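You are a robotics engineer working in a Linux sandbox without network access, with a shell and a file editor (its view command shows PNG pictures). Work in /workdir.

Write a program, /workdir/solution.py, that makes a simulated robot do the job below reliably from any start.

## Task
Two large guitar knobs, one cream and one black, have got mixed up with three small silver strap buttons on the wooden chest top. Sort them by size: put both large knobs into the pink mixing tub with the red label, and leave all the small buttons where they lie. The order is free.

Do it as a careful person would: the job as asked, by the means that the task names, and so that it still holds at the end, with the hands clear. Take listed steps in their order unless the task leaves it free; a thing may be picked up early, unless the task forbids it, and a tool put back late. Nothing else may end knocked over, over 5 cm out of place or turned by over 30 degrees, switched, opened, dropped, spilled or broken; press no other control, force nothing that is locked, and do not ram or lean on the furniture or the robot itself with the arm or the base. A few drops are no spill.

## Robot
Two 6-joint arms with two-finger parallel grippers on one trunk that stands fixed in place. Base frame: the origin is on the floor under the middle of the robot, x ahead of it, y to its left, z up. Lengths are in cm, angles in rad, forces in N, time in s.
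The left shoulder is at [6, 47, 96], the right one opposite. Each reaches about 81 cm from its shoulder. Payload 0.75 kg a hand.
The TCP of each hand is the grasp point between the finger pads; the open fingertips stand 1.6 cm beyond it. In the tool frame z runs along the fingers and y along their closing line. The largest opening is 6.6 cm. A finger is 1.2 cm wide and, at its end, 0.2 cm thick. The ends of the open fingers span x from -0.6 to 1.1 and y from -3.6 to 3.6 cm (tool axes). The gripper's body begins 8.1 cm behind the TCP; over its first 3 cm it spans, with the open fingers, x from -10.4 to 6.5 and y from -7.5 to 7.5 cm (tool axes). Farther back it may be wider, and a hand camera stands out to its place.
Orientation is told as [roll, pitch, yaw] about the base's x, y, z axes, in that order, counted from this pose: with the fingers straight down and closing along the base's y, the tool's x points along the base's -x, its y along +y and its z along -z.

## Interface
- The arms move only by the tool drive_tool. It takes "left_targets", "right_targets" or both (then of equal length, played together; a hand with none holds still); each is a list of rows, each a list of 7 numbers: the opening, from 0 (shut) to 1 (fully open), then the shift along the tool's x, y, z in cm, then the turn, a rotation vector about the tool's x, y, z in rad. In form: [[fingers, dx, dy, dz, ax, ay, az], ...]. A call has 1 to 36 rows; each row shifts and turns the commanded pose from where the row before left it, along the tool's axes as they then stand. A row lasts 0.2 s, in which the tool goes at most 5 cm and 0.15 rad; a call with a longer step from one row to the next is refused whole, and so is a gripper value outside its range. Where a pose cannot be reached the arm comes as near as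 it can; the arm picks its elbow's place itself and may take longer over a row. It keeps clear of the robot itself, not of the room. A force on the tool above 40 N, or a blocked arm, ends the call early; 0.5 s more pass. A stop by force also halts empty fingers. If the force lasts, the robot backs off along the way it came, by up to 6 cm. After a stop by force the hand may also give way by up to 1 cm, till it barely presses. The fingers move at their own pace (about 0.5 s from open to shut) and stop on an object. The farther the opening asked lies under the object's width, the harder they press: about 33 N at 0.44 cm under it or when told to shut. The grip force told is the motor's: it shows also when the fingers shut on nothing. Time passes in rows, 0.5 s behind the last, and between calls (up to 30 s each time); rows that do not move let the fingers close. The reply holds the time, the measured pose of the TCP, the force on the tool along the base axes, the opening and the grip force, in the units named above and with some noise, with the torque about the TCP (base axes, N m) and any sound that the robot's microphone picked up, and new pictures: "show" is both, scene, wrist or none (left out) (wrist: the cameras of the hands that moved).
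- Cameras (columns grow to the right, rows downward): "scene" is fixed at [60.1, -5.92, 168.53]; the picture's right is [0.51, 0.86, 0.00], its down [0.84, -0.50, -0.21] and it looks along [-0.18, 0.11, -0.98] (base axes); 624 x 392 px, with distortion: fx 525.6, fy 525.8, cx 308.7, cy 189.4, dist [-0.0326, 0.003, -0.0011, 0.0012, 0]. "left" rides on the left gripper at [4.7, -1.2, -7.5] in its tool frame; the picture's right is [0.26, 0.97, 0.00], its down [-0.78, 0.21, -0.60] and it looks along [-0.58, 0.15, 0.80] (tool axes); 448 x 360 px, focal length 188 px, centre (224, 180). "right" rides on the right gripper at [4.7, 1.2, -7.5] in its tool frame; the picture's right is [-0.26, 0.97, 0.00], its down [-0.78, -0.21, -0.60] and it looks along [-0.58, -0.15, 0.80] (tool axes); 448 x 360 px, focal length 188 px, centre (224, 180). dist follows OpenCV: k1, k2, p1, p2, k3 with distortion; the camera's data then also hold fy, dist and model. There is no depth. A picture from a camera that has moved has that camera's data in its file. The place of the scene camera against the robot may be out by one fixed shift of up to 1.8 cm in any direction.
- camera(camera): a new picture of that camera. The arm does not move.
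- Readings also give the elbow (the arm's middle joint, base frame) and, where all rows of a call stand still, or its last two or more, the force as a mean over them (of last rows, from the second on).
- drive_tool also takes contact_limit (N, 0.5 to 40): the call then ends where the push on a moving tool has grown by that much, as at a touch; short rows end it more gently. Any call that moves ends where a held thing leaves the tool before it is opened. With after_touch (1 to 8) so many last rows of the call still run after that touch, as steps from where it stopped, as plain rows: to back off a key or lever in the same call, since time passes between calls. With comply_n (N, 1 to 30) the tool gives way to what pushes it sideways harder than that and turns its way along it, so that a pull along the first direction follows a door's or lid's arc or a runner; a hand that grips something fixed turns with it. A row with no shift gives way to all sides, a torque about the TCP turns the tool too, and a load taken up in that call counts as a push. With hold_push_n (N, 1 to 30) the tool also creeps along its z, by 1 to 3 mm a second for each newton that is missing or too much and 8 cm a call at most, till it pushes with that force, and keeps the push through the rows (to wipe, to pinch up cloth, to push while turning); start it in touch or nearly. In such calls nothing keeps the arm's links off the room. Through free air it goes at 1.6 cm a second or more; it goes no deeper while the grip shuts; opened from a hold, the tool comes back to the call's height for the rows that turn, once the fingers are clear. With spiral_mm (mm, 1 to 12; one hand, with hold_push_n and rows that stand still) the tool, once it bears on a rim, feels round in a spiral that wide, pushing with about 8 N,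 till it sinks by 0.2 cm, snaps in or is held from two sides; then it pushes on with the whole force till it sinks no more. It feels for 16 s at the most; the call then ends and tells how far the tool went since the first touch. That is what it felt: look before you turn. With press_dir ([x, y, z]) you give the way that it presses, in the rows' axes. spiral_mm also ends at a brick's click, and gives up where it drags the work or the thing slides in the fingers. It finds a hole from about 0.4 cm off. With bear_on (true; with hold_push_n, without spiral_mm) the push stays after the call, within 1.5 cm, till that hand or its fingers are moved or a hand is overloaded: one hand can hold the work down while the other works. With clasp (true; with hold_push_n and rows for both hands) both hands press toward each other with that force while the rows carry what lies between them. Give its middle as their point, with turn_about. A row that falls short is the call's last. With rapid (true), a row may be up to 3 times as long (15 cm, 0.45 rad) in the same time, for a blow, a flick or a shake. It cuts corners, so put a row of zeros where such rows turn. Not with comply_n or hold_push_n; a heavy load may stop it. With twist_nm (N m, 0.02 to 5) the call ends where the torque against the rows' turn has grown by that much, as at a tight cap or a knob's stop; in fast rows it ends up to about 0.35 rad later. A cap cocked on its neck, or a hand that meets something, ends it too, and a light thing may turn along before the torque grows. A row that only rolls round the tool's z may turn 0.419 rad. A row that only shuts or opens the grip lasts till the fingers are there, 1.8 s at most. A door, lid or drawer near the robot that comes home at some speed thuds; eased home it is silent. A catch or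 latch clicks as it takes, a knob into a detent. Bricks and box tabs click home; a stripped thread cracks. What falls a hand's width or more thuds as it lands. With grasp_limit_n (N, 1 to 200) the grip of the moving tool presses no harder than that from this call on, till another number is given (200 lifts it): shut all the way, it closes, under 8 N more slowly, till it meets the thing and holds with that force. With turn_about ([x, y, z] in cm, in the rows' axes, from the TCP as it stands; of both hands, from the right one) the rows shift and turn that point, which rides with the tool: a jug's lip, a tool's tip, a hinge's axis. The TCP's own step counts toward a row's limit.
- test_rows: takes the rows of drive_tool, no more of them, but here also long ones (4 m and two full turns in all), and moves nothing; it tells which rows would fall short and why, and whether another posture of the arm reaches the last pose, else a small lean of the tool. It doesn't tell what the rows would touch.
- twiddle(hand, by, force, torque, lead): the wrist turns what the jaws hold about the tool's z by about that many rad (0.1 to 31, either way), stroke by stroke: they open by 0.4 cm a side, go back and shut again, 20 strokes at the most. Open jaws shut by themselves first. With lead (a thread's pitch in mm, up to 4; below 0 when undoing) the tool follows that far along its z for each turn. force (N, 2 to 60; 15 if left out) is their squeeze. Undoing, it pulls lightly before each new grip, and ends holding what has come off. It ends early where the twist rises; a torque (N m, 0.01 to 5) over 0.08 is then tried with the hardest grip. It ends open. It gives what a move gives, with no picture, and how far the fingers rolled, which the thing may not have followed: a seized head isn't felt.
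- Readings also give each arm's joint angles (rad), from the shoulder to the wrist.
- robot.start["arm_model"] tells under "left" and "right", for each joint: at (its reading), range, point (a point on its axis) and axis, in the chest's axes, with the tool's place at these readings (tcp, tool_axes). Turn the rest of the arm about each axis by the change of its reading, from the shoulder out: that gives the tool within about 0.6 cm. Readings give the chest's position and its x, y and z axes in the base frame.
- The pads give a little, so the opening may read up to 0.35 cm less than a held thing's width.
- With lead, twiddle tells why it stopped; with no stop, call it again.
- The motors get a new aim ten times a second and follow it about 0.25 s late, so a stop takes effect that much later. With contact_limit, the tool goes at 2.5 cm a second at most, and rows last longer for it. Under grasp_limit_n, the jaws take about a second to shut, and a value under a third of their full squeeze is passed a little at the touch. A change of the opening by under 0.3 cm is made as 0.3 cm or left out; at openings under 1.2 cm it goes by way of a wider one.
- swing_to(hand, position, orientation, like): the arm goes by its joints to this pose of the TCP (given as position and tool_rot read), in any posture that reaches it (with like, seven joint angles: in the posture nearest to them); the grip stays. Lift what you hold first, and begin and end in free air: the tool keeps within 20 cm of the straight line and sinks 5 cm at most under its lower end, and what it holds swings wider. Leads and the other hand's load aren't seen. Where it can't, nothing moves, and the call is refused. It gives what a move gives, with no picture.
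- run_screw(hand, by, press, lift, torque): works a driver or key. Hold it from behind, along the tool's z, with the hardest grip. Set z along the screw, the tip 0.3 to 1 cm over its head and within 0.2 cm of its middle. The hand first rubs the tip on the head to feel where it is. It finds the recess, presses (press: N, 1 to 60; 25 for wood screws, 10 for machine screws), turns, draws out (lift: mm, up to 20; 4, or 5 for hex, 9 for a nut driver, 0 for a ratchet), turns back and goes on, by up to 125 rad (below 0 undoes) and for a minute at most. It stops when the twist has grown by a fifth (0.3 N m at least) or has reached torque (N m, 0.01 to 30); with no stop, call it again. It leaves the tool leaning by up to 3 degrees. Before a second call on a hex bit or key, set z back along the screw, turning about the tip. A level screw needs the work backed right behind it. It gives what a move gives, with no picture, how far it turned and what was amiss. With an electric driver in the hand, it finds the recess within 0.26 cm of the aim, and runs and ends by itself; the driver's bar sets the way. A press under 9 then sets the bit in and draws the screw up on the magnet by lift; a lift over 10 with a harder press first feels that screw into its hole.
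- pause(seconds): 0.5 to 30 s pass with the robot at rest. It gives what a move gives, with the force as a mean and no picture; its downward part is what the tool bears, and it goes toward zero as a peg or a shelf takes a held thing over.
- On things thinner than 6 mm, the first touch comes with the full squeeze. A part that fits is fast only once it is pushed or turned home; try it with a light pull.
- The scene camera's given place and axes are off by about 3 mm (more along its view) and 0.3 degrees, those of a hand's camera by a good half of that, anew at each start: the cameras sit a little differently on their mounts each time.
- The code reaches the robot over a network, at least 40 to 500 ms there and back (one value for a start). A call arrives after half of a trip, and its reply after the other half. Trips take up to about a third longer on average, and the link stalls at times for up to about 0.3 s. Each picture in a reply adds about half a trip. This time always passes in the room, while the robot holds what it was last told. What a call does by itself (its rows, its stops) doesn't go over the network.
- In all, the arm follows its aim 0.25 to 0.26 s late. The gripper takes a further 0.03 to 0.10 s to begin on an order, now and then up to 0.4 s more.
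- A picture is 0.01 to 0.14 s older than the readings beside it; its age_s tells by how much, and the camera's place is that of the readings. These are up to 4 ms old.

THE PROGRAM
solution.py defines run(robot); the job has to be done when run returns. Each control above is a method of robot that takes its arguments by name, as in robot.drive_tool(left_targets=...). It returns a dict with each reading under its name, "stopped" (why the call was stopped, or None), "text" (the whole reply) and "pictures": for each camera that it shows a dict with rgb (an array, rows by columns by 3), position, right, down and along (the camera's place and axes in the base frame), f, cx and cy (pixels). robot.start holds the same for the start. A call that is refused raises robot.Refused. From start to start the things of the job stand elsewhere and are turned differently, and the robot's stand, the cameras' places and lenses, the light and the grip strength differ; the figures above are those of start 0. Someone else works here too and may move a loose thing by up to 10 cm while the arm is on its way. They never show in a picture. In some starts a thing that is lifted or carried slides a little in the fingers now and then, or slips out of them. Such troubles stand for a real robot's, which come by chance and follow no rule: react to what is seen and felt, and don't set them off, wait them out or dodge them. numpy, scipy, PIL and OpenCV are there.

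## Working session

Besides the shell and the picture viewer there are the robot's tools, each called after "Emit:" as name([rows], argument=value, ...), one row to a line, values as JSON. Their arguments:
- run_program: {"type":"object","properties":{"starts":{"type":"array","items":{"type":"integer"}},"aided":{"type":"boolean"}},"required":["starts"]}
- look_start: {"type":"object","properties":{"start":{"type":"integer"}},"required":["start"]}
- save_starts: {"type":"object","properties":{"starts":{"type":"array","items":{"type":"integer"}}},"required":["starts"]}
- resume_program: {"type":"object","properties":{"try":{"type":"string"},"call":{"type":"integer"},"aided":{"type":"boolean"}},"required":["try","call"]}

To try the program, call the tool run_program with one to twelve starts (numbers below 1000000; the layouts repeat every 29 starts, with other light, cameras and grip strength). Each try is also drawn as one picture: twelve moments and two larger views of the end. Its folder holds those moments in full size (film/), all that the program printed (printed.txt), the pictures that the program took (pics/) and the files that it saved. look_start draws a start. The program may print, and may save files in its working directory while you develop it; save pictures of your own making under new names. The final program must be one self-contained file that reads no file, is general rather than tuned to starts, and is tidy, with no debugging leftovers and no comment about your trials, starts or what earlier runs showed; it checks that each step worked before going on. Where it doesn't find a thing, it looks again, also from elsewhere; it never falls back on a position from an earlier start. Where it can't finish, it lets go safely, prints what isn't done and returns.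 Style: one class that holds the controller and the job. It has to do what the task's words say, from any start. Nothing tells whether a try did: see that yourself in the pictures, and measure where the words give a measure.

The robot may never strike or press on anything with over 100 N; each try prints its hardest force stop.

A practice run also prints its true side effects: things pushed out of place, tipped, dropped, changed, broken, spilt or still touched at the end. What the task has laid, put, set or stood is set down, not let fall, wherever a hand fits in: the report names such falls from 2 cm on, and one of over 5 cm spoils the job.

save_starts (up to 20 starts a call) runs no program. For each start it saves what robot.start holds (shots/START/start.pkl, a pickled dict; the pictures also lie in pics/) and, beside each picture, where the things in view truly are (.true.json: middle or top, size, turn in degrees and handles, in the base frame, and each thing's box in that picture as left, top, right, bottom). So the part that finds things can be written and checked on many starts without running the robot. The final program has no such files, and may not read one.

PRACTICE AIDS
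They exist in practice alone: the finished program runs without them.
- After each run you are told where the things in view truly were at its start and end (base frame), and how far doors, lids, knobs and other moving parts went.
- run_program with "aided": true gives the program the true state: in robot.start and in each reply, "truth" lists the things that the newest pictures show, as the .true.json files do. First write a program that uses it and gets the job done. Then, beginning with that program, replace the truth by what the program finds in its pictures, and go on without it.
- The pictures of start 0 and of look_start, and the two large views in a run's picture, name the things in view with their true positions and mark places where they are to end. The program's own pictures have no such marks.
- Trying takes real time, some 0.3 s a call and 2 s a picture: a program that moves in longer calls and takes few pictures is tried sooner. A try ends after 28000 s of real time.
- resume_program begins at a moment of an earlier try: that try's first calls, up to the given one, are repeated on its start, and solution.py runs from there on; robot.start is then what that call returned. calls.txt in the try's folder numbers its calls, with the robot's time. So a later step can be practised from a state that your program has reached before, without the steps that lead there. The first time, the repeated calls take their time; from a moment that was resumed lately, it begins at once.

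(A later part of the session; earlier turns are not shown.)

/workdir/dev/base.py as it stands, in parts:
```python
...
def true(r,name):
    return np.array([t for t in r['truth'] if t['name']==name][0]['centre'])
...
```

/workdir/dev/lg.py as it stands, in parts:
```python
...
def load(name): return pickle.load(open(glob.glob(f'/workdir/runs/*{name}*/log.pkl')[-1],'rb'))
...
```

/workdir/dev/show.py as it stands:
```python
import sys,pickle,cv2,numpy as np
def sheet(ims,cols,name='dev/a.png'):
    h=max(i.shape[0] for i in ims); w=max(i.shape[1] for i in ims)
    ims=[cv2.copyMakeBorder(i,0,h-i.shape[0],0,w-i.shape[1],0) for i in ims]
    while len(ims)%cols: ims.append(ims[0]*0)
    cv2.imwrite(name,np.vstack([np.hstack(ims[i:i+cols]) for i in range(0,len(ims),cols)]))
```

```bash
cd /workdir; sed -n 272,590p dev/prog.py
```

```text
    view = top_view(picture, mouth, 12.0, 0.1, mouth[2] - TUB_HEIGHT + 1.0)
    scale = (view.eye[2] - view.height) / (view.eye[2] - mouth[2])
    within = distance_to(view, at_height(view.eye, mouth, view.height)) < (TUB_MOUTH - 0.6) * scale
    within &= view.seen & (distance_to(view, mouth) < TUB_FOOT + 1.0)
    pink = within & pink_cells(view)
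    if not pink.any():
        return set()
    other = within & (ndimage.gaussian_filter(view.green, 1.0) > 0.45 * np.median(view.green[pink]))
    darker = view.light < np.percentile(view.light[pink], 25) - 0.1
    return {kind for kind, patch in (("cream", other & ~darker), ("black", other & darker))
            if patch_areas(view, opened(view, patch, 0.4)).max() > 1.5}


def tub_radius(z):
    return np.interp(z, [TOP, RIM], [TUB_FOOT, TUB_MOUTH])


def map_top(picture):
    """The tub, the knobs and what a hand has to keep clear of, from the scene camera."""
    view = top_view(picture, TOP_MIDDLE, TOP_HALF, 0.2, TOP + KNOB_MIDDLE)
    light, warm, green = against_wood(view)
    dark = (light + 1.5 * warm < -0.9) | ((warm < -0.2) & (light < -0.25))
    foreign = view.seen & (dark | (abs(green) > 0.085))
    # Things have sharp outlines; the sheen on the wood and most shadows are soft.
    sharp = sum(ndimage.gaussian_gradient_magnitude(a, 1.0) for a in (light, warm)) > 0.075
    areas = patch_areas(view, opened(view, view.seen & ~foreign & ~sharp, 0.6))
    bare = areas == areas.max()
    top = hulls(bare)
    amid_wood = masked_mean(areas > 10, view.seen, annulus(view, 2.2, 3.2))[0] > 0.35

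    tub = tub_in_scene(picture)
    if tub is not None:
        for z in np.linspace(TOP, RIM, 7):
            middle = at_height(view.eye, np.append(tub[:2], z), view.height)
            scale = (view.eye[2] - view.height) / (view.eye[2] - z)
            beside = distance_to(view, middle) > (tub_radius(z) + 0.8) * scale
            top, foreign = top & beside, foreign & beside

    large = patch_areas(view, opened(view, top & foreign, 0.6)) > 14
    cloth = hulls(patch_areas(view, large & (green > 0.085) & (warm < 0.35)) > 14)
    blue = grown(view, patch_areas(view, large & (view.warm < -0.35)) > 8, 1.5)
    radio = foreign & dark & ~blue & (view.xy[..., 0] > TOP_MIDDLE[0])
    radio &= grown(view, patch_areas(view, radio & large) > 8, 8.0)
    knobs = {kind: find_knob(view, kind, top & amid_wood) for kind in KNOBS}
    return SimpleNamespace(
        view=view, tub=tub, knobs={kind: place for kind, place in knobs.items() if place is not None},
        bare=bare, low=opened(view, top & ~bare & (foreign | grown(view, sharp, 0.2)), 0.6),
        pads=large & ~cloth, tall=grown(view, opened(view, radio, 1.0), 1.5))


# ---------------------------------------------------------------- planning

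def arm_angles(hand, tip, axes):
    """The distance from shoulder to wrist, and the five angles that give the hand its axes:
    the forearm's heading and slope, and the wrist's three joints."""
    arm = tip - WRIST_TO_TIP * axes[..., 2] - SHOULDER[hand]
    reach = np.linalg.norm(arm, axis=-1)
    at_wrist = np.arccos(np.clip((reach ** 2 + FOREARM ** 2 - UPPER_ARM ** 2) / (2 * reach * FOREARM), -1, 1))
    forearm = np.stack([np.arctan2(arm[..., 1], arm[..., 0]), at_wrist - np.arcsin(arm[..., 2] / reach)], -1)
    wrist = Rotation.from_euler("ZY", forearm).inv() * Rotation.from_matrix(axes @ WRIST_AXES.T)
    return reach, np.concatenate([forearm, wrist.as_euler("XYX")], -1)


def axes_from(angles):
    """The hand's axes at the five angles of arm_angles."""
    turn = Rotation.from_euler("ZY", angles[..., :2]) * Rotation.from_euler("XYX", angles[..., 2:])
    return turn.as_matrix() @ WRIST_AXES


def path_through(hand, poses, step):
    """Tips and axes on straight lines through the poses; the wrist turns within its range."""
    knots = [np.r_[tip, arm_angles(hand, tip, axes)[1]] for tip, axes in poses]
    path = [knots[0]]
    for first, last in zip(knots, knots[1:]):
        count = max(np.linalg.norm((last - first)[:3]) / step, abs(last - first)[3:].sum() / 0.14)
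        path += list(np.linspace(first, last, int(count) + 2)[1:])
    path = np.array(path)
    return path[:, :3], axes_from(path[:, 3:])


def outward(hand, place):
    """The level direction from the hand's shoulder to the place."""
    line = (place - SHOULDER[hand]) * [1, 1, 0]
    return line / np.linalg.norm(line, axis=-1, keepdims=True)


def drawn_back(tip, axes, rise):
    """The tip drawn back along the fingers until it is that much higher."""
    return tip + rise * axes[..., 2] / axes[..., 2:, 2]


def finger_sections(opening):
    """The corners of each finger's sections, from the tip: finger, section, corner, xyz."""
    return np.array([[[[x * half, side * (opening / 2 + face), z] for x in (-1, 1) for face in faces]
                      for z, half, *faces in FINGER] for side in (-1, 1)])


def hand_outline(opening):
    """Points on the outer edges of the fingers and on the leading faces of the hand's body."""
    z = np.arange(0.0, -9.0, -0.8)
    half, outer = (np.interp(-z, -FINGER[:, 0], FINGER[:, i]) for i in (1, 3))
    points = [np.c_[x * half, side * (opening / 2 + outer), z] for x in (-1, 1) for side in (-1, 1)]
    for xs, ys, zs in BODY:
        face = np.meshgrid(*(np.linspace(*span, int(np.ptp(span) / 2.5) + 2) for span in (xs, ys)), zs[1])
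        points += [np.stack(face, -1).reshape(-1, 3), np.stack(np.meshgrid(xs, ys, zs[0]), -1).reshape(-1, 3)]
    return np.vstack(points)


def obstacles(top, target=None, shift=(0.0, 0.0)):
    """What a hand must miss, leaving out the knob that it is after.

    shift: how far from the map's places the hand's own camera sees things.
    """
    view, low = top.view, top.low.copy()
    for kind, place in top.knobs.items():
        if kind == target:
            low &= distance_to(view, place) > KNOB_RADIUS + 1.0
        else:
            low |= distance_to(view, place) < KNOB_RADIUS + 0.2
    fields = [(TOP + height, ndimage.distance_transform_edt(~mask) * view.cell) for mask, height in
              ((low, LOW_HEIGHT), (top.pads, PAD_HEIGHT), (top.tall, TALL_HEIGHT)) if mask.any()]
    return SimpleNamespace(corner=view.xy[0, 0] + shift, cell=view.cell, fields=fields, tub=top.tub[:2] + shift)


def clearance(room, tips, axes, opening):
    """For each pose, the least gap between the hand and the things on the top.

    Parts far from the tip count as nearer than they are, since the hand's lean is unsure.
    """
    outline = hand_outline(opening)
    points = np.reshape(tips, (-1, 1, 3)) + outline @ axes.swapaxes(-1, -2)
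    xy, z = points[..., :2], points[..., 2]
    gaps = np.hypot(np.linalg.norm(xy - room.tub, axis=-1) - tub_radius(z), np.maximum(z - RIM, 0))
    cells = np.moveaxis((xy - room.corner) / room.cell, -1, 0)
    for height, field in room.fields:
        aside = ndimage.map_coordinates(field, cells, order=0, mode="nearest")
        gaps = np.minimum(gaps, np.hypot(aside, np.maximum(z - height, 0)))
    gaps = np.where(outline[:, 2] < -8, np.minimum(gaps, z - TOP), gaps)
    return (gaps + 0.06 * outline[:, 2]).min(1)


def attitudes(hand, place, leans, tilts):
    """Ways to hold the hand at a place: their axes, leans and sideways tilts.

    At a lean above zero the hand's camera is on the upper side of the fingers, where it
    looks almost straight down on what they reach for.
    """
    line = outward(hand, place)
    yaws = np.arctan2(line[1], line[0]) + np.radians(np.arange(0, 360, 6))
    yaw, lean, tilt = (a.ravel() for a in np.meshgrid(yaws, leans, tilts))
    return Rotation.from_euler("ZYX", np.c_[yaw, lean, tilt]).as_matrix() @ FINGERS_DOWN, lean, tilt


def strain(hand, tips, axes, roll):
    """How awkward the poses are for the arm, whose wrist stands at that roll; inf if it can't."""
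    reach, angles = arm_angles(hand, tips, axes)
    twist, bend, last = angles[:, 2:].T
    possible = (reach <= LONGEST_REACH) & (abs(twist) < 1.3) & (bend > 0.35) & (bend < 1.75) & (abs(last) < 2.85)
    cost = 0.25 * np.maximum(reach - 55.5, 0) ** 2 + 0.3 * twist ** 2 + 0.05 * abs(last - roll)
    return np.where(possible, cost, np.inf)


def crowding(gap):
    """What so small a gap to the things on the top costs; inf if the hand would hit them."""
    return np.where(gap > -0.1, 8 * np.maximum(1.3 - gap, 0) ** 2 + 0.1 * np.maximum(3.0 - gap, 0), np.inf)


def cheapest(cost, count):
    """The indices of at most so many of the lowest finite costs."""
    return np.argsort(cost)[:min(count, np.isfinite(cost).sum())]


def plan_landing(room, hand, place, roll, leans=LEANS, tilts=TILTS):
    """The best way to bring the open fingers down on the top at that place, else None.

    The hand comes in along its fingers and goes the last bit straight down.
    """
    axes, lean, tilt = attitudes(hand, place, leans, tilts)
    low = np.append(place[:2], TOP + 0.2) + np.zeros((len(axes), 1))
    tips = [low] + [drawn_back(low + 2.0 * UP, axes, rise) for rise in (0.0, 4.0, 8.0, CRUISE - TOP - 2.0)]
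    cost = np.maximum(strain(hand, tips[0], axes, roll), strain(hand, tips[-1], axes, roll))
    cost += ((lean - 0.35) / 0.4) ** 2 + (tilt / 0.12) ** 2
    best = cheapest(cost, 3000)
    gap = clearance(room, low[best], axes[best], APPROACH_OPENING)
    keep = cheapest(cost[best] + crowding(gap), 150)
    if not len(keep):
        return None
    best = best[keep]
    gap = np.min([clearance(room, tip[best], axes[best], APPROACH_OPENING) for tip in tips[:-1]], axis=0)
    cost = cost[best] + crowding(gap)
    choice = best[cost.argmin()]
    if not np.isfinite(cost.min()):
        return None
    return SimpleNamespace(axes=axes[choice], lean=lean[choice], tilt=tilt[choice], cost=cost.min())


def plan_drop(room, hand, roll):
    """The best way to hold a knob deep inside the tub's mouth, else None.

    The plan's "inside" and "above" lead from the middle of the mouth to the tip.
    """
    mouth = np.append(room.tub, RIM)
    line = outward(hand, mouth)
    axes, lean, tilt = attitudes(hand, mouth, np.radians(np.arange(5, 62, 3)), TILTS[::2])
    plans = []
    for depth in np.arange(0.0, 4.1, 0.5):
        for back in (-1.0, 0.0, 1.5):
            inside = drawn_back(-0.2 * depth * UP - back * line, axes, -0.8 * depth)
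            above = (CRUISE - RIM) * UP - (0.7 + max(back, 0.0)) * line
            cost = np.maximum(*(strain(hand, mouth + offset, axes, roll) for offset in (inside, above)))
            cost += ((lean - 0.3) / 0.6) ** 2 + (tilt / 0.3) ** 2 + 4.0 - depth + 0.2 * abs(back)
            best = cheapest(cost, 40)
            gaps = clearance(room, mouth + inside[best], axes[best], RELEASE_OPENING)
            plans += [SimpleNamespace(axes=axes[i], inside=inside[i], above=above,
                                      cost=cost[i] + 8 * max(1.0 - gap, 0) ** 2)
                      for i, gap in zip(best, gaps) if gap > 0.5]
    return min(plans, key=lambda plan: plan.cost, default=None)


def plan_view(hand, target, roll):
    """A pose above all things in which the hand points at the target, else None."""
    axes, lean, _ = attitudes(hand, target, np.radians(np.arange(16, 45, 4)), [0.0])
    tips = drawn_back(target, axes, TOP + TALL_HEIGHT + 1.0 - target[2])
    best = cheapest(strain(hand, tips, axes, roll) + ((lean - 0.55) / 0.2) ** 2, 1)
    return (tips[best[0]], axes[best[0]]) if len(best) else None


def free_spots(top, kind):
    """Bare places between the arms on which that knob can be set down, the best first."""
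    view = top.view
    free = top.bare.copy()
    for other, place in top.knobs.items():
        free[distance_to(view, place) < KNOB_RADIUS + 1.0] = other == kind
    space = ndimage.distance_transform_edt(np.pad(free, 1))[1:-1, 1:-1] * view.cell
    stretch = np.maximum(*(distance_to(view, SHOULDER[hand]) for hand in HANDS))
    cost = (0.3 * np.maximum(stretch - 60, 0) + np.maximum(8 - space, 0) ** 2 / 4
            + 0.4 * np.maximum(16 - distance_to(view, top.tub), 0) + 0.03 * distance_to(view, top.knobs[kind]))
    cost[space < 3.5] = np.inf
    spots = []
    while len(spots) < 5 and np.isfinite(cost.min()):
        spots.append(np.append(view.xy[np.unravel_index(cost.argmin(), cost.shape)], TOP))
        cost[distance_to(view, spots[-1]) < 3.5] = np.inf
    return spots


# ---------------------------------------------------------------- the job

class KnobSorter:
    """Drives the two arms through the job. A step that goes wrong raises RuntimeError."""

    def __init__(self, robot):
        self.robot = robot
        self.reading = robot.start
        self.opening = dict.fromkeys(HANDS, FULL_OPENING)
        self.rising = dict.fromkeys(HANDS, False)
        self.top = None        # the newest map of the chest top
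        self.hidden = {}       # kind: the place of a knob that only a hand's camera has found
        self.sightings = {}    # (hand, kind): a knob's place on the map, and where that hand saw it
        self.attempts = {}     # (hand, kind): how often that hand has gone for that knob
        self.taken = None      # the kind of the knob last picked up, and the hand's pose at that
        self.stowed = set()    # the knobs that have been seen in the tub

    # Readings and pictures.

    def pose(self, hand):
        axes = Rotation.from_euler("xyz", self.reading[f"{hand}_tool_rot"]).as_matrix() @ FINGERS_DOWN
        return self.reading[f"{hand}_position"] + TIP_BEYOND_TCP * axes[:, 2], axes

    def tip(self, hand):
        return self.pose(hand)[0]

    def roll(self, hand):
        return arm_angles(hand, *self.pose(hand))[1][-1]

    def width(self, hand):
        return self.reading[f"{hand}_gripper_width"]

    def holds(self, hand):
        return self.opening[hand] == 0 and 0.9 < self.width(hand) < 3.2

    def check_hold(self, hand):
        if not self.holds(hand):
            raise RuntimeError(f"the knob isn't in the {hand} hand")

    def picture(self, camera):
        return dict(self.robot.camera(camera=camera)["pictures"][camera])

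    def look(self, hand):
        """A picture from the hand at rest, with its fingers masked."""
        self.reading = self.robot.pause(seconds=0.5)
        picture = self.picture(hand)
        picture["free"] = past_fingers(picture, *self.pose(hand), self.width(hand))
        return picture

    # Moves.

    def drive(self, hand, steps, **options):
        """Play rows of shifts and turns; True if they ended at a touch that was asked for."""
        grip = self.opening[hand] / FULL_OPENING
        rows = [[float(value) for value in (grip, *step)] for step in steps]
        for first in range(0, len(rows), 36):
            self.reading = self.robot.drive_tool(**{f"{hand}_targets": rows[first:first + 36]}, **options)
            stopped = self.reading["stopped"]
            if stopped and "contact_limit" in options:
                return True
            if stopped:
                raise RuntimeError(stopped)
        return False

    def follow(self, hand, poses, step=3.0, **options):
        """Go through the poses on straight lines, reckoned from where the hand has really got to."""
        tips, axes = path_through(hand, [self.pose(hand), *poses], step)
        if abs(tips[-1, 2] - tips[0, 2]) > 1.0:
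            self.rising[hand] = tips[-1, 2] > tips[0, 2]
        shifts = np.einsum("nji,nj->ni", axes[:-1], np.diff(tips - TIP_BEYOND_TCP * axes[:, :, 2], axis=0))
        turns = Rotation.from_matrix(axes[:-1].swapaxes(1, 2) @ axes[1:]).as_rotvec()
        return self.drive(hand, np.c_[shifts, turns], **options)

    def move(self, hand, tip, axes=None, **options):
```

```bash
cd /workdir; cat dev/lg.py dev/pics.py dev/tail.py dev/mk.sh; cat runs/008_start0/printed.txt; ls runs/008_start0
```

```text
import sys,pickle,glob,numpy as np
sys.path.insert(0,'/workdir/dev')
exec(open('/workdir/dev/prog.py').read())
np.set_printoptions(suppress=True,linewidth=200)
def load(name): return pickle.load(open(glob.glob(f'/workdir/runs/*{name}*/log.pkl')[-1],'rb'))
def pose(r,h):
    a=Rotation.from_euler('xyz',r[h+'_tool_rot']).as_matrix()@FINGERS_DOWN
    return r[h+'_position']+1.6*a[:,2],a
if __name__=='__main__':
    L=load(sys.argv[1]); a,b=(int(sys.argv[2]),int(sys.argv[3])) if len(sys.argv)>2 else (0,9999)
    h='left'
    for i,(who,n,k,r) in enumerate(L):
        if n=='drive_tool': h='left' if 'left_targets' in k else 'right'
        if not a<=i<=b: continue
        who=who.replace('sort/','').replace('/drive','').replace('/move','')
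        if n=='camera':
            tr=' '.join(f"{t['name'][:5]}{np.round(t['centre'],2)}" for t in r.get('truth',[]) if 'mixing' in t['name'] or t['name'] in('cream volume knob','black volume knob'))
            print(i,who,k['camera'],tr); continue
        if n=='start': continue
        t,ax=pose(r,h); D,ang=arm_angles(h,t,ax)
        rows=np.array(k.get(h+'_targets',[[0]*7]))
        ex=[l for l in r['text'].split('\n') if not l.startswith(('left_','right_','chest','t:')) and 'joints allow' not in l]
        print(i,f"{r['t']:.1f}",who,h[0],len(rows),'cmd',(ax@rows[:,1:4].sum(0)).round(1),'tip',t.round(2),f'D{D:.1f}',ang[2:].round(2),'F',np.round(r[h+'_wrist_force']).astype(int),'w',r[h+'_gripper_width'],r[h+'_gripper_force'],*([r['stopped']] if r['stopped'] else ex))
import sys;sys.path.insert(0,'/workdir/dev')
from lg import *
from show import sheet
L=load(sys.argv[1]); ids=[int(a) for a in sys.argv[2:]]
ims=[]
for i,(who,n,k,r) in enumerate(L):
    if n=='camera' and (i in ids or (not ids and k['camera']!='scene')):
        im=r['pictures'][k['camera']]['rgb'][...,::-1].copy()
        if k['camera']!='scene' and not ids: im=im[30:280,80:380].copy()
        cv2.putText(im,str(i),(5,20),0,.6,(0,255,0),2); ims.append(im)
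sheet(ims,6 if not ids else 3,'/workdir/dev/a.png')


# ---- development wrapper
import pickle as _pk, sys as _sys, traceback as _tb
class _Proxy:
    def __init__(s, r):
        s._r = r; s.start = r.start; s.Refused = r.Refused; s.log = [('start', 'start', {}, dict(r.start))]
    def __getattr__(s, n):
        f = getattr(s._r, n)
        def g(**k):
            fr = _sys._getframe(1); names = []
            while fr and fr.f_code.co_name != 'run':
                names.append(fr.f_code.co_name); fr = fr.f_back
            r = f(**k)
            s.log.append(('/'.join(names[::-1]), n, k, dict(r)))
            return r
        return g
_run = run
def run(robot):
    p = _Proxy(robot)
    try:
        _run(p)
    except Exception:
        _tb.print_exc(file=_sys.stdout)
    _pk.dump(p.log, open('log.pkl', 'wb'))
cat /workdir/dev/prog.py /workdir/dev/tail.py > /workdir/solution.py; python3 -c "import ast;ast.parse(open('/workdir/solution.py').read())"
  in tub {'cream'}
  in tub {'cream'}
  found {'black': array([55.1280617 ,  1.82923988, 75.45      ])}
left black False [37.  0.] 1.4
  touch z75.04 along -0.14 across 0.33
  w 2.17
stopped in row 5 (left hand): the held thing left the tool; the commanded pose is now the measured one
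  in tub {'cream'}
  in tub {'cream'}
  found {'black': array([55.20363957,  2.52833448, 75.45      ])}
left black False [34.  0.] 0.7
  touch z75.57 along 0.15 across 0.18
  w 0.0
the knob isn't in the left hand
left black False [34.  0.] 0.6
  touch z75.11 along -0.16 across 0.37
  w 2.3
stopped in row 6 (left hand): the held thing left the tool; the commanded pose is now the measured one
left black False [37.  0.] 0.8
  touch z75.26 along -0.02 across 0.13
  w 2.15
stopped in row 5 (left hand): the held thing left the tool; the commanded pose is now the measured one
  in tub {'cream'}
  in tub {'cream'}
  found {'black': array([55.63129979,  3.56868139, 75.45      ])}
left black False [34.  0.] 0.6
  touch z75.23 along -0.17 across 0.45
  w 2.3
stopped in row 5 (left hand): the held thing left the tool; the commanded pose is now the measured one
left black False [30.  0.] 0.3
  touch z75.11 along -0.27 across 0.39
  w 2.36
right black True [24.  0.] 0.1
  touch z75.27 along -0.17 across 0.24
  w 2.41
  tub [56.82 -5.03 86.5 ]
  tub [56.82 -5.09 86.61]
  tub [56.81 -5.13 86.66]
  in tub {'cream'}
  in tub set()
  in tub {'cream'}
  in tub set()
  found {'black': array([76.01230161, 13.50073254, 75.45      ])}
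neither hand has a way to bring a knob to the tub
{'cream'}
calls.txt
film
film.png
log.pkl
pics
printed.txt
solution.py
```

```bash
cd /workdir; sed -n 590,625p dev/prog.py; python3 dev/lg.py 008_start0 | grep -v camera | grep -v pause | grep -E "pick|carry|set_down" | cut -c1-230 | head -90
```

```text
    def move(self, hand, tip, axes=None, **options):
        return self.follow(hand, [(tip, self.pose(hand)[1] if axes is None else axes)], **options)

    def reach(self, hand, tip, axes=None, within=0.6, step=3.0):
        """Move again and again until the soft joints have brought the tip to the place."""
        for _ in range(4):
            miss = tip - self.tip(hand)
            self.move(hand, tip - miss[2] * UP * (0 < miss[2] < 0.8), axes, step=step)
            miss = tip - self.tip(hand)
            if np.linalg.norm(miss[:2]) < within and abs(miss[2]) < 0.5 + within:
                return
        if np.linalg.norm(miss) > within + 1.5:
            raise RuntimeError(f"the {hand} hand doesn't get to {tip.round(1)}")

    def lift(self, hand, height, step=3.0):
        """Draw the hand back along its fingers until the tip is at about that height or more."""
        for _ in range(4):
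            tip, axes = self.pose(hand)
            if tip[2] > height - 0.8:
                return
            lag = 0.3 if self.rising[hand] else LIFT_LAG
            self.move(hand, drawn_back(tip, axes, height - tip[2]) + lag * UP, step=step)

    def touch_down(self, hand):
        """Lower the hand until it feels the top, and leave it resting there with a light push."""
        for _ in range(3):
            self.move(hand, np.append(self.tip(hand)[:2], TOP - 4.0), step=0.4, contact_limit=TOUCH_FORCE)
            touched = self.tip(hand)
            self.move(hand, touched - PRESS_DEPTH * UP, step=0.8)
            if touched[2] - self.tip(hand)[2] < 0.6 * PRESS_DEPTH and self.tip(hand)[2] < TOP + 2.5:
                return
        raise RuntimeError(f"the {hand} hand doesn't come to rest on the top")

    def set_fingers(self, hand, opening):
        self.opening[hand] = opening
        self.drive(hand, np.zeros((2, 6)), grasp_limit_n=GRIP_FORCE)
14 272.6 move_knob/pick/reach/follow l 15 cmd [  4.2 -33.3  -7.8] tip [50.84 11.96 91.  ] D47.5 [-0.56  0.69 -2.17] F [-17   9  -1] w 4.5 0.0
15 273.8 move_knob/pick/sight_knob/look l 1 cmd [0. 0. 0.] tip [50.87 11.75 91.05] D47.7 [-0.56  0.69 -2.17] F [-15  10  -2] w 4.5 0.0
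16 move_knob/pick/sight_knob/look/picture left cream[57.9 -4.1 76.1] stain[57.  -5.  80.8] black[54.4 -0.5 75.7]
17 move_knob/pick/check_tub/picture scene cream[57.9 -4.1 76.1] stain[57.  -5.  80.8] black[54.4 -0.5 75.7]
18 276.1 move_knob/pick/reach/follow l 4 cmd [ 1.8 -7.9 -8.6] tip [52.76  3.98 82.41] D52.2 [-0.55  0.61 -2.24] F [-17  13   3] w 4.5 0.1
19 277.3 move_knob/pick/sight_knob/look l 1 cmd [0. 0. 0.] tip [52.84  3.89 82.31] D52.3 [-0.56  0.61 -2.23] F [-16  13   3] w 4.5 0.0
20 move_knob/pick/sight_knob/look/picture left cream[57.9 -4.1 76.1] stain[57.  -5.  80.8] black[54.4 -0.5 75.7]
21 279.2 move_knob/pick/reach/follow l 4 cmd [ 1.1 -3.7 -4.2] tip [54.17  0.21 78.32] D55.4 [-0.49  0.61 -2.33] F [-22  18   4] w 4.5 0.1
22 280.5 move_knob/pick/sight_knob/look l 1 cmd [0. 0. 0.] tip [54.21  0.17 78.3 ] D55.4 [-0.5   0.61 -2.33] F [-20  17   4] w 4.5 0.2
23 move_knob/pick/sight_knob/look/picture left cream[57.9 -4.1 76.1] stain[57.  -5.  80.8] black[54.4 -0.5 75.7]
24 281.8 move_knob/pick/reach/follow l 1 cmd [-0.  -0.7 -0.8] tip [54.01 -0.48 77.39] D55.8 [-0.49  0.61 -2.34] F [-21  18   5] w 4.5 0.1
25 284.2 move_knob/pick/touch_down/follow l 16 cmd [-0.  -0.  -6.4] tip [54.05 -0.62 75.05] D56.0 [-0.52  0.59 -2.31] F [ 1  1 -2] w 4.5 0.0 stopped in row 8 (left hand): the force on the tool changed by as much as was asked; the 
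26 285.6 move_knob/pick/touch_down/follow l 3 cmd [ 0.  -0.  -1.8] tip [54.23 -0.75 75.04] D56.1 [-0.52  0.58 -2.31] F [-23  19  15] w 4.46 0.0
27 286.8 move_knob/pick/sight_knob/look l 1 cmd [0. 0. 0.] tip [54.29 -0.78 75.04] D56.1 [-0.53  0.58 -2.3 ] F [-19  15  15] w 4.46 0.2
28 move_knob/pick/sight_knob/look/picture left cream[57.9 -4.1 76.1] stain[57.  -5.  80.8] black[54.4 -0.5 75.7]
29 290.1 move_knob/pick/set_fingers l 2 cmd [0. 0. 0.] tip [54.78 -0.59 74.93] D56.2 [-0.54  0.57 -2.29] F [-17  16  10] w 2.17 7.2
30 292.8 move_knob/pick/lift/follow l 6 cmd [-0.9  2.7  7.2] tip [52.54  1.65 76.94] D53.9 [-0.55  0.59 -2.26] F [-6  4  1] w 0.0 0.1 stopped in row 5 (left hand): the held thing left the tool; the commanded pose is now the measur
46 324.2 move_knob/pick/reach/follow l 13 cmd [  4.2 -33.6  -8.1] tip [51.24 11.76 91.07] D48.6 [-0.48  0.74 -2.26] F [-16  10  -2] w 4.52 0.1
47 325.4 move_knob/pick/sight_knob/look l 1 cmd [0. 0. 0.] tip [51.32 11.54 91.11] D48.9 [-0.48  0.75 -2.26] F [-16  10  -2] w 4.52 0.0
48 move_knob/pick/sight_knob/look/picture left cream[57.9 -4.2 76.1] stain[57.  -5.  80.8] black[54.5  0.2 75.7]
49 move_knob/pick/check_tub/picture scene cream[57.9 -4.2 76.1] stain[57.  -5.  80.8] black[54.5  0.2 75.7]
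50 328.0 move_knob/pick/reach/follow l 4 cmd [ 1.6 -7.1 -8.7] tip [52.8   4.55 82.38] D52.5 [-0.49  0.65 -2.3 ] F [-16  12   3] w 4.52 0.1
51 329.2 move_knob/pick/sight_knob/look l 1 cmd [0. 0. 0.] tip [52.86  4.48 82.27] D52.6 [-0.49  0.65 -2.3 ] F [-16  11   4] w 4.52 0.0
52 move_knob/pick/sight_knob/look/picture left cream[57.9 -4.2 76.1] stain[57.  -5.  80.8] black[54.5  0.2 75.7]
53 331.1 move_knob/pick/reach/follow l 4 cmd [ 1.2 -3.6 -4.1] tip [54.25  0.79 78.33] D55.7 [-0.44  0.67 -2.39] F [-23  17   3] w 4.52 0.2
54 332.4 move_knob/pick/sight_knob/look l 1 cmd [0. 0. 0.] tip [54.31  0.76 78.29] D55.8 [-0.43  0.67 -2.39] F [-21  16   4] w 4.52 0.1
55 move_knob/pick/sight_knob/look/picture left cream[57.9 -4.2 76.1] stain[57.  -5.  80.8] black[54.5  0.2 75.7]
56 333.7 move_knob/pick/reach/follow l 1 cmd [-0.  -0.5 -0.8] tip [54.26  0.39 77.47] D56.1 [-0.43  0.67 -2.39] F [-22  18   5] w 4.52 0.1
57 335.3 move_knob/pick/touch_down/follow l 17 cmd [-0.   0.1 -6.5] tip [54.06  0.45 76.21] D56.1 [-0.43  0.66 -2.39] F [-4  2 -2] w 4.52 0.1 stopped in row 4 (left hand): the force on the tool changed by as much as was asked; the
58 336.7 move_knob/pick/touch_down/follow l 3 cmd [ 0.  -0.  -1.8] tip [54.17  0.38 75.57] D56.2 [-0.44  0.65 -2.38] F [-19  16   7] w 4.52 0.0
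59 337.9 move_knob/pick/sight_knob/look l 1 cmd [0. 0. 0.] tip [54.2   0.34 75.59] D56.2 [-0.44  0.65 -2.39] F [-18  14   7] w 4.52 0.0
60 move_knob/pick/sight_knob/look/picture left cream[57.9 -4.2 76.1] stain[57.  -5.  80.8] black[54.5  0.2 75.7]
61 342.0 move_knob/pick/set_fingers l 2 cmd [0. 0. 0.] tip [54.32  0.19 75.67] D56.2 [-0.44  0.64 -2.38] F [-9  7  3] w 0.0 25.6
65 352.3 move_knob/pick/reach/follow l 13 cmd [  8.3 -36.   -7.9] tip [49.51  9.32 90.84] D48.1 [-0.39  0.66 -2.43] F [-16  12  -2] w 4.48 0.0
66 353.6 move_knob/pick/sight_knob/look l 1 cmd [0. 0. 0.] tip [49.61  9.1  90.89] D48.3 [-0.39  0.67 -2.44] F [-16  12  -1] w 4.48 0.1
67 move_knob/pick/sight_knob/look/picture left cream[58.  -4.5 76.1] stain[57.1 -5.4 80.8] black[55.4 -0.7 75.7]
68 move_knob/pick/check_tub/picture scene cream[58.  -4.5 76.1] stain[57.1 -5.4 80.8] black[55.4 -0.7 75.7]
69 355.9 move_knob/pick/reach/follow l 4 cmd [ 4.1 -6.4 -8.5] tip [53.72  2.73 82.56] D54.0 [-0.39  0.66 -2.48] F [-19  16   0] w 4.48 0.1
70 357.1 move_knob/pick/sight_knob/look l 1 cmd [0. 0. 0.] tip [53.83  2.62 82.56] D54.2 [-0.39  0.66 -2.49] F [-20  16   2] w 4.48 0.0
71 move_knob/pick/sight_knob/look/picture left cream[58.  -4.5 76.1] stain[57.1 -5.4 80.8] black[55.4 -0.7 75.7]
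72 359.0 move_knob/pick/reach/follow l 4 cmd [ 1.2 -2.8 -4.4] tip [55.04 -0.17 78.09] D56.7 [-0.36  0.68 -2.53] F [-24  20   3] w 4.48 0.0
73 360.2 move_knob/pick/sight_knob/look l 1 cmd [0. 0. 0.] tip [55.08 -0.24 78.09] D56.8 [-0.35  0.68 -2.54] F [-22  19   4] w 4.48 0.1
74 move_knob/pick/sight_knob/look/picture left cream[58.  -4.5 76.1] stain[57.1 -5.4 80.8] black[55.4 -0.7 75.7]
75 361.6 move_knob/pick/reach/follow l 1 cmd [ 0.1 -0.5 -0.6] tip [55.21 -0.73 77.47] D57.2 [-0.34  0.69 -2.55] F [-24  21   4] w 4.48 0.1
76 363.9 move_knob/pick/touch_down/follow l 17 cmd [-0.   0.  -6.5] tip [55.19 -0.72 75.15] D57.4 [-0.36  0.67 -2.54] F [-6  5 -1] w 4.5 0.6 stopped in row 8 (left hand): the force on the tool changed by as much as was asked; the 
77 365.2 move_knob/pick/touch_down/follow l 3 cmd [ 0.  -0.  -1.8] tip [55.43 -0.89 75.11] D57.5 [-0.36  0.66 -2.54] F [-23  19  14] w 4.46 0.0
78 366.4 move_knob/pick/sight_knob/look l 1 cmd [0. 0. 0.] tip [55.47 -0.92 75.11] D57.5 [-0.36  0.66 -2.53] F [-19  17  12] w 4.46 0.1
79 move_knob/pick/sight_knob/look/picture left cream[58.  -4.5 76.1] stain[57.1 -5.4 80.8] black[55.4 -0.7 75.7]
80 370.0 move_knob/pick/set_fingers l 2 cmd [0. 0. 0.] tip [55.81 -0.82 75.01] D57.5 [-0.37  0.65 -2.52] F [-20  17   8] w 2.3 9.3
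81 372.6 move_knob/pick/lift/follow l 6 cmd [-1.   2.3  7.1] tip [53.59  1.36 77.93] D55.3 [-0.38  0.66 -2.5 ] F [-10   8   1] w 0.08 0.1 stopped in row 6 (left hand): the held thing left the tool; the commanded pose is now the me
86 383.7 move_knob/pick/reach/follow l 13 cmd [  8.2 -34.   -8.3] tip [48.27 11.   90.89] D44.9 [-0.35  0.52 -2.57] F [-14  10  -1] w 4.48 0.1
87 384.9 move_knob/pick/sight_knob/look l 1 cmd [0. 0. 0.] tip [48.32 10.86 90.81] D45.0 [-0.36  0.52 -2.57] F [-11   8  -1] w 4.48 0.2
88 move_knob/pick/sight_knob/look/picture left cream[58.  -4.5 76.1] stain[57.1 -5.4 80.8] black[55.   0.6 75.7]
89 move_knob/pick/check_tub/picture scene cream[58.  -4.5 76.1] stain[57.1 -5.4 80.8] black[55.   0.6 75.7]
90 387.2 move_knob/pick/reach/follow l 4 cmd [ 4.2 -6.8 -8.4] tip [52.65  4.16 82.52] D51.0 [-0.35  0.48 -2.61] F [-15  13   2] w 4.48 0.1
91 388.4 move_knob/pick/sight_knob/look l 1 cmd [0. 0. 0.] tip [52.78  4.03 82.52] D51.1 [-0.35  0.47 -2.61] F [-14  13   3] w 4.48 0.0
92 move_knob/pick/sight_knob/look/picture left cream[58.  -4.5 76.1] stain[57.1 -5.4 80.8] black[55.   0.6 75.7]
93 390.4 move_knob/pick/reach/follow l 4 cmd [ 1.6 -3.  -4.4] tip [54.48  1.07 78.23] D54.1 [-0.31  0.48 -2.67] F [-19  16   3] w 4.48 0.0
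94 391.6 move_knob/pick/sight_knob/look l 1 cmd [0. 0. 0.] tip [54.52  1.   78.2 ] D54.2 [-0.31  0.48 -2.66] F [-19  16   4] w 4.48 0.0
95 move_knob/pick/sight_knob/look/picture left cream[58.  -4.5 76.1] stain[57.1 -5.4 80.8] black[55.   0.6 75.7]
96 392.9 move_knob/pick/reach/follow l 1 cmd [ 0.1 -0.5 -0.7] tip [54.6   0.47 77.5 ] D54.6 [-0.3   0.49 -2.68] F [-20  18   4] w 4.48 0.0
97 394.8 move_knob/pick/touch_down/follow l 17 cmd [-0.1  0.  -6.5] tip [54.25  0.51 75.67] D54.7 [-0.33  0.47 -2.65] F [-8  7 -2] w 4.48 0.0 stopped in row 6 (left hand): the force on the tool changed by as much as was asked; the
98 396.1 move_knob/pick/touch_down/follow l 3 cmd [ 0.  -0.  -1.8] tip [54.42  0.38 75.26] D54.7 [-0.34  0.45 -2.64] F [-18  16   9] w 4.48 0.1
99 397.4 move_knob/pick/sight_knob/look l 1 cmd [0. 0. 0.] tip [54.46  0.35 75.26] D54.7 [-0.34  0.45 -2.63] F [-17  15   8] w 4.48 0.0
100 move_knob/pick/sight_knob/look/picture left cream[58.  -4.5 76.1] stain[57.1 -5.4 80.8] black[55.   0.6 75.7]
101 400.7 move_knob/pick/set_fingers l 2 cmd [0. 0. 0.] tip [54.66  0.26 75.28] D54.8 [-0.34  0.45 -2.64] F [-6  6  5] w 2.15 6.6
102 403.2 move_knob/pick/lift/follow l 5 cmd [-1.4  2.1  6.8] tip [52.87  2.3  78.28] D52.7 [-0.33  0.47 -2.65] F [-8  5  0] w 0.0 24.6 stopped in row 5 (left hand): the held thing left the tool; the commanded pose is now the meas
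118 433.9 move_knob/pick/reach/follow l 13 cmd [  4.3 -35.6  -8. ] tip [49.02  8.78 91.12] D47.6 [-0.27  0.61 -2.66] F [-15  11  -2] w 4.52 0.2
119 435.2 move_knob/pick/sight_knob/look l 1 cmd [0. 0. 0.] tip [49.09  8.68 91.12] D47.7 [-0.27  0.61 -2.66] F [-15  11  -1] w 4.52 0.0
120 move_knob/pick/sight_knob/look/picture left cream[58.  -4.5 76.1] stain[57.1 -5.4 80.8] black[54.8  1.3 75.7]
121 move_knob/pick/check_tub/picture scene cream[58.  -4.5 76.1] stain[57.1 -5.4 80.8] black[54.8  1.3 75.7]
122 437.5 move_knob/pick/reach/follow l 4 cmd [ 3.8 -4.3 -8.7] tip [52.89  4.52 82.32] D51.8 [-0.34  0.55 -2.6 ] F [-17  13   4] w 4.52 0.1
123 439.0 move_knob/pick/sight_knob/look l 1 cmd [0. 0. 0.] tip [53.04  4.41 82.32] D51.9 [-0.33  0.55 -2.6 ] F [-16  13   3] w 4.52 0.0
124 move_knob/pick/sight_knob/look/picture left cream[58.  -4.5 76.1] stain[57.1 -5.4 80.8] black[54.8  1.3 75.7]
125 440.9 move_knob/pick/reach/follow l 4 cmd [ 1.3 -2.6 -4.2] tip [54.27  1.66 78.3 ] D54.4 [-0.31  0.55 -2.64] F [-19  16   4] w 4.52 0.1
126 442.1 move_knob/pick/sight_knob/look l 1 cmd [0. 0. 0.] tip [54.3   1.59 78.28] D54.5 [-0.31  0.55 -2.65] F [-18  16   4] w 4.52 0.0
127 move_knob/pick/sight_knob/look/picture left cream[58.  -4.5 76.1] stain[57.1 -5.4 80.8] black[54.8  1.3 75.7]
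128 443.5 move_knob/pick/reach/follow l 1 cmd [ 0.2 -0.4 -0.8] tip [54.57  1.28 77.5 ] D54.9 [-0.31  0.55 -2.65] F [-20  18   4] w 4.52 0.1
129 445.8 move_knob/pick/touch_down/follow l 17 cmd [-0.   0.  -6.5] tip [54.53  1.32 75.24] D55.0 [-0.33  0.52 -2.63] F [-8  7 -1] w 4.52 0.1 stopped in row 8 (left hand): the force on the tool changed by as much as was asked; th
130 447.2 move_knob/pick/touch_down/follow l 3 cmd [ 0.  -0.  -1.8] tip [54.75  1.14 75.23] D55.0 [-0.33  0.51 -2.62] F [-22  18  16] w 4.48 0.0
131 448.4 move_knob/pick/sight_knob/look l 1 cmd [0. 0. 0.] tip [54.83  1.06 75.2 ] D55.1 [-0.33  0.51 -2.63] F [-21  18  13] w 4.48 0.2
132 move_knob/pick/sight_knob/look/picture left cream[58.  -4.5 76.1] stain[57.1 -5.4 80.8] black[54.8  1.3 75.7]
133 451.9 move_knob/pick/set_fingers l 2 cmd [0. 0. 0.] tip [55.27  1.21 75.14] D55.2 [-0.34  0.51 -2.61] F [-4  5  9] w 2.3 7.3
134 454.3 move_knob/pick/lift/follow l 5 cmd [-1.2  2.1  7. ] tip [52.7   3.36 78.47] D52.8 [-0.34  0.55 -2.6 ] F [-8  4  1] w 0.0 25.5 stopped in row 5 (left hand): the held thing left the tool; the commanded pose is now the meas
138 464.4 move_knob/pick/reach/follow l 13 cmd [  6.3 -34.5 -10.5] tip [50.26 10.96 91.  ] D49.3 [-0.28  0.77 -2.55] F [-17  11  -2] w 4.54 0.1
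139 465.6 move_knob/pick/sight_knob/look l 1 cmd [0. 0. 0.] tip [50.29 10.77 90.97] D49.5 [-0.28  0.78 -2.55] F [-17  11  -2] w 4.54 0.0
140 move_knob/pick/sight_knob/look/picture left cream[58.  -4.5 76.1] stain[57.1 -5.4 80.8] black[54.6  2.6 75.7]
141 move_knob/pick/check_tub/picture scene cream[58.  -4.5 76.1] stain[57.1 -5.4 80.8] black[54.6  2.6 75.7]
142 468.0 move_knob/pick/reach/follow l 4 cmd [ 2.9 -5.1 -8.5] tip [53.25  5.8  82.43] D53.2 [-0.3   0.71 -2.57] F [-16  14   2] w 4.54 0.1
143 469.2 move_knob/pick/sight_knob/look l 1 cmd [0. 0. 0.] tip [53.31  5.71 82.38] D53.2 [-0.3   0.71 -2.56] F [-16  13   4] w 4.54 0.0
```

```bash
cd /workdir; python3 -c "
import json,glob
f=glob.glob('shots/0/pics/*scene*.true.json')+glob.glob('shots/0/*scene*.true.json')
print(f)
d=json.load(open(f[0]))
for t in (d if isinstance(d,list) else d.get('things',d)): print(t)
" | cut -c1-330; python3 dev/lg.py 008_start0 143 260| grep -E "set_fingers|lift|touch_down|look/picture" | cut -c1-200 | head -40; python3 dev/pics.py 008_start0 28 60 79 100 132 151
```

```text
['shots/0/pics/000_scene.true.json']
{'name': 'cream volume knob', 'centre': [46.2, -0.1, 75.7], 'size': [2.6, 2.6, 1.5], 'yaw': 93.0, 'tilt': 0, 'foot_top_z': [75.0, 76.5], 'box': [293, 206, 308, 219]}
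{'name': 'stained mixing tub', 'centre': [57.0, -5.0, 80.8], 'size': [10.0, 9.8, 11.5], 'yaw': -10.0, 'tilt': 0, 'foot_top_z': [75.0, 86.5], 'box': [275, 243, 341, 310]}
{'name': 'black volume knob', 'centre': [56.6, 16.5, 75.7], 'size': [2.6, 2.6, 1.5], 'yaw': -70.0, 'tilt': 0, 'foot_top_z': [75.0, 76.5], 'box': [404, 208, 418, 223]}
{'name': 'chrome strap button', 'centre': [40.7, 17.7, 75.6], 'size': [1.4, 1.4, 1.3], 'yaw': -30.0, 'tilt': 0, 'foot_top_z': [75.0, 76.3], 'box': [365, 133, 374, 142]}
{'name': 'chrome strap button', 'centre': [64.0, 5.9, 75.6], 'size': [1.4, 1.4, 1.3], 'yaw': 164.0, 'tilt': 0, 'foot_top_z': [75.0, 76.3], 'box': [379, 277, 388, 286]}
{'name': 'chrome strap button', 'centre': [41.8, -0.3, 75.6], 'size': [1.4, 1.4, 1.3], 'yaw': 158.0, 'tilt': 0, 'foot_top_z': [75.0, 76.3], 'box': [283, 187, 292, 196]}
{'name': 'tack cloth', 'centre': [47.0, 37.1, 75.2], 'corners': [[59.7, 29.1, 75.3], [55.3, 49.6, 75.1], [34.5, 45.4, 75.1], [38.8, 24.2, 75.1]], 'top_z': 76.7, 'own_corners': [[34.5, 45.4, 75.1], [38.8, 24.2, 75.1], [59.7, 29.1, 75.3], [55.3, 49.6, 75.1]], 'lies_open': 0.95, 'box': [393, 56, 556, 195]}
{'name': 'yellow sanding sponge', 'centre': [42.0, -15.0, 76.3], 'corners': [[47.3, -14.5, 76.4], [39.8, -10.1, 76.4], [36.7, -15.5, 76.1], [44.2, -19.9, 76.1]], 'top_z': 77.5, 'box': [194, 207, 235, 260]}
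{'name': 'red wiping rag', 'centre': [75.0, 28.5, 116.3], 'corners': [[76.1, 18.6, 123.2], [75.8, 38.1, 111.5], [73.5, 38.5, 108.2], [74.1, 18.8, 125.3]], 'top_z': 126.1, 'own_corners': [[73.6, 38.5, 106.4], [74.0, 19.3, 106.6], [75.9, 19.4, 106.8], [75.5, 38.2, 107.1]], 'lies_open': 0.08, 'box': [565, 232, 640, 306]}
{'name': 'shop radio volume knob', 'centre': [70.1, 9.8, 80.6], 'handles': [[69.9, 9.8, 80.6]], 'moves': 'turns', 'axis': [1.0, 0.0, 0.0], 'pivot': [70.9, 9.8, 80.6], 'now': 0.0, 'shut_open': [0.0, 270.0], 'box': [419, 293, 437, 309]}
{'name': 'top template chest drawer', 'centre': [49.4, 12.0, 64.7], 'handles': [[28.2, 12.0, 66.2]], 'moves': 'slides', 'axis': [-1.0, 0.0, 0.0], 'now': 0.0, 'shut_open': [0.0, 39.3], 'box': [287, 103, 329, 127]}
{'name': 'shop radio tuning knob', 'centre': [70.1, 5.1, 80.6], 'handles': [[69.9, 5.1, 80.6]], 'moves': 'turns', 'axis': [1.0, 0.0, 0.0], 'pivot': [70.9, 5.1, 80.6], 'now': 0.0, 'shut_open': [0.0, 270.0], 'box': [394, 308, 413, 324]}
144 move_knob/pick/sight_knob/look/picture left cream[58.  -4.5 76.1] stain[57.1 -5.4 80.8] black[54.6  2.6 75.7]
147 move_knob/pick/sight_knob/look/picture left cream[58.  -4.5 76.1] stain[57.1 -5.4 80.8] black[54.6  2.6 75.7]
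149 476.5 move_knob/pick/touch_down/follow l 17 cmd [ 0.  -0.  -6.4] tip [54.5   2.45 75.14] D55.9 [-0.28  0.67 -2.6 ] F [-11   9   0] w 4.54 0.7 stopped in row 9 (left hand): the force on the tool ch
150 477.9 move_knob/pick/touch_down/follow l 3 cmd [ 0.  -0.  -1.8] tip [54.66  2.32 75.11] D55.9 [-0.28  0.66 -2.6 ] F [-22  18  14] w 4.5 0.1
152 move_knob/pick/sight_knob/look/picture left cream[58.  -4.5 76.1] stain[57.1 -5.4 80.8] black[54.6  2.6 75.7]
153 482.0 move_knob/pick/set_fingers l 2 cmd [0. 0. 0.] tip [55.27  2.59 75.06] D56.0 [-0.28  0.65 -2.59] F [-20  19   9] w 2.36 4.4
154 483.7 move_knob/pick/lift/follow l 5 cmd [-0.9  1.8  7. ] tip [53.08  4.29 78.84] D54.1 [-0.28  0.7  -2.59] F [ 19 -16  -7] w 2.11 8.3
157 491.0 move_knob/set_down/touch_down/follow l 20 cmd [ 0.  -0.1 -8. ] tip [38.11  7.65 75.2 ] D41.4 [-0.78  0.33 -1.92] F [-4  2 -1] w 2.11 8.1 stopped in row 12 (left hand): the force on the tool 
158 492.3 move_knob/set_down/touch_down/follow l 3 cmd [ 0.  -0.  -1.8] tip [38.53  7.41 75.09] D41.4 [-0.84  0.31 -1.87] F [-9 11 18] w 2.13 9.0
159 493.6 move_knob/set_down/set_fingers l 2 cmd [0. 0. 0.] tip [38.    7.16 74.99] D41.4 [-0.85  0.32 -1.86] F [-15  12  22] w 4.39 0.1
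160 495.4 move_knob/set_down/lift/follow l 5 cmd [-0.6  2.   7.1] tip [37.59  9.74 79.58] D39.9 [-0.63  0.41 -2.06] F [ 10 -11 -10] w 4.52 0.0
161 497.5 survey/park/lift/follow l 7 cmd [-1.6  5.3 10.7] tip [36.01 15.06 90.64] D37.6 [-0.46  0.66 -2.21] F [ 12 -10  -5] w 4.52 0.0
166 move_knob/pick/sight_knob/look/picture right cream[58.  -4.5 76.1] stain[57.1 -5.4 80.8] black[39.3  7.6 75.7]
170 move_knob/pick/sight_knob/look/picture right cream[58.  -4.5 76.1] stain[57.1 -5.4 80.8] black[39.3  7.6 75.7]
173 move_knob/pick/sight_knob/look/picture right cream[58.  -4.5 76.1] stain[57.1 -5.4 80.8] black[39.3  7.6 75.7]
175 518.6 move_knob/pick/touch_down/follow r 17 cmd [-0.  -0.1 -6.5] tip [38.92  7.81 75.28] D55.6 [-0.14  0.75 -2.82] F [-1 -2 -2] w 4.54 0.1 stopped in row 7 (right hand): the force on the tool chan
176 519.9 move_knob/pick/touch_down/follow r 3 cmd [ 0.   0.  -1.8] tip [39.08  8.14 75.27] D55.7 [-0.14  0.73 -2.82] F [-15 -24  12] w 4.52 0.1
178 move_knob/pick/sight_knob/look/picture right cream[58.  -4.5 76.1] stain[57.1 -5.4 80.8] black[39.3  7.6 75.7]
179 524.3 move_knob/pick/set_fingers r 2 cmd [0. 0. 0.] tip [38.92  8.53 75.26] D55.6 [-0.14  0.72 -2.83] F [-11 -16   7] w 2.41 5.7
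180 526.0 move_knob/pick/lift/follow r 5 cmd [-1.1 -1.1  6.8] tip [38.02  6.47 79.2 ] D54.3 [-0.14  0.78 -2.83] F [13 22 -7] w 2.41 6.2
183 move_knob/put_in_tub/enter_tub/sight_tub/look/picture right cream[58.  -4.5 76.1] stain[57.1 -5.4 80.8] black[55.6 -5.3 93. ]
186 move_knob/put_in_tub/enter_tub/sight_tub/look/picture right cream[58.  -4.5 76.1] stain[57.1 -5.4 80.8] black[57.1 -5.2 88.3]
189 move_knob/put_in_tub/enter_tub/sight_tub/look/picture right cream[58.  -4.5 76.1] stain[57.1 -5.4 80.8] black[57.4 -5.  86. ]
190 538.7 move_knob/put_in_tub/set_fingers r 2 cmd [0. 0. 0.] tip [57.7  -4.58 85.58] D55.7 [-0.16  0.73 -2.81] F [-11 -10  -2] w 3.04 0.1
191 540.0 move_knob/put_in_tub/lift/follow r 3 cmd [-2.4 -1.3  7.5] tip [55.3  -6.11 90.46] D54.4 [-0.16  0.81 -2.82] F [19 16 -2] w 3.04 0.0
194 move_knob/put_in_tub/inspect_tub/look/picture right cream[58.  -4.5 76.1] stain[57.1 -5.4 80.8] black[57.5 -4.9 77.6]
197 move_knob/put_in_tub/inspect_tub/look/picture right cream[58.  -4.5 76.1] stain[57.1 -5.4 80.8] black[57.5 -4.9 77.6]
202 search_knobs/inspect_tub/look/picture right cream[58.  -4.5 76.1] stain[57.1 -5.4 80.8] black[57.5 -4.9 77.6]
205 search_knobs/inspect_tub/look/picture right cream[58.  -4.5 76.1] stain[57.1 -5.4 80.8] black[57.5 -4.9 77.6]
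209 search_knobs/views/look/picture left cream[58.  -4.5 76.1] stain[57.1 -5.4 80.8] black[57.5 -4.9 77.6]
```

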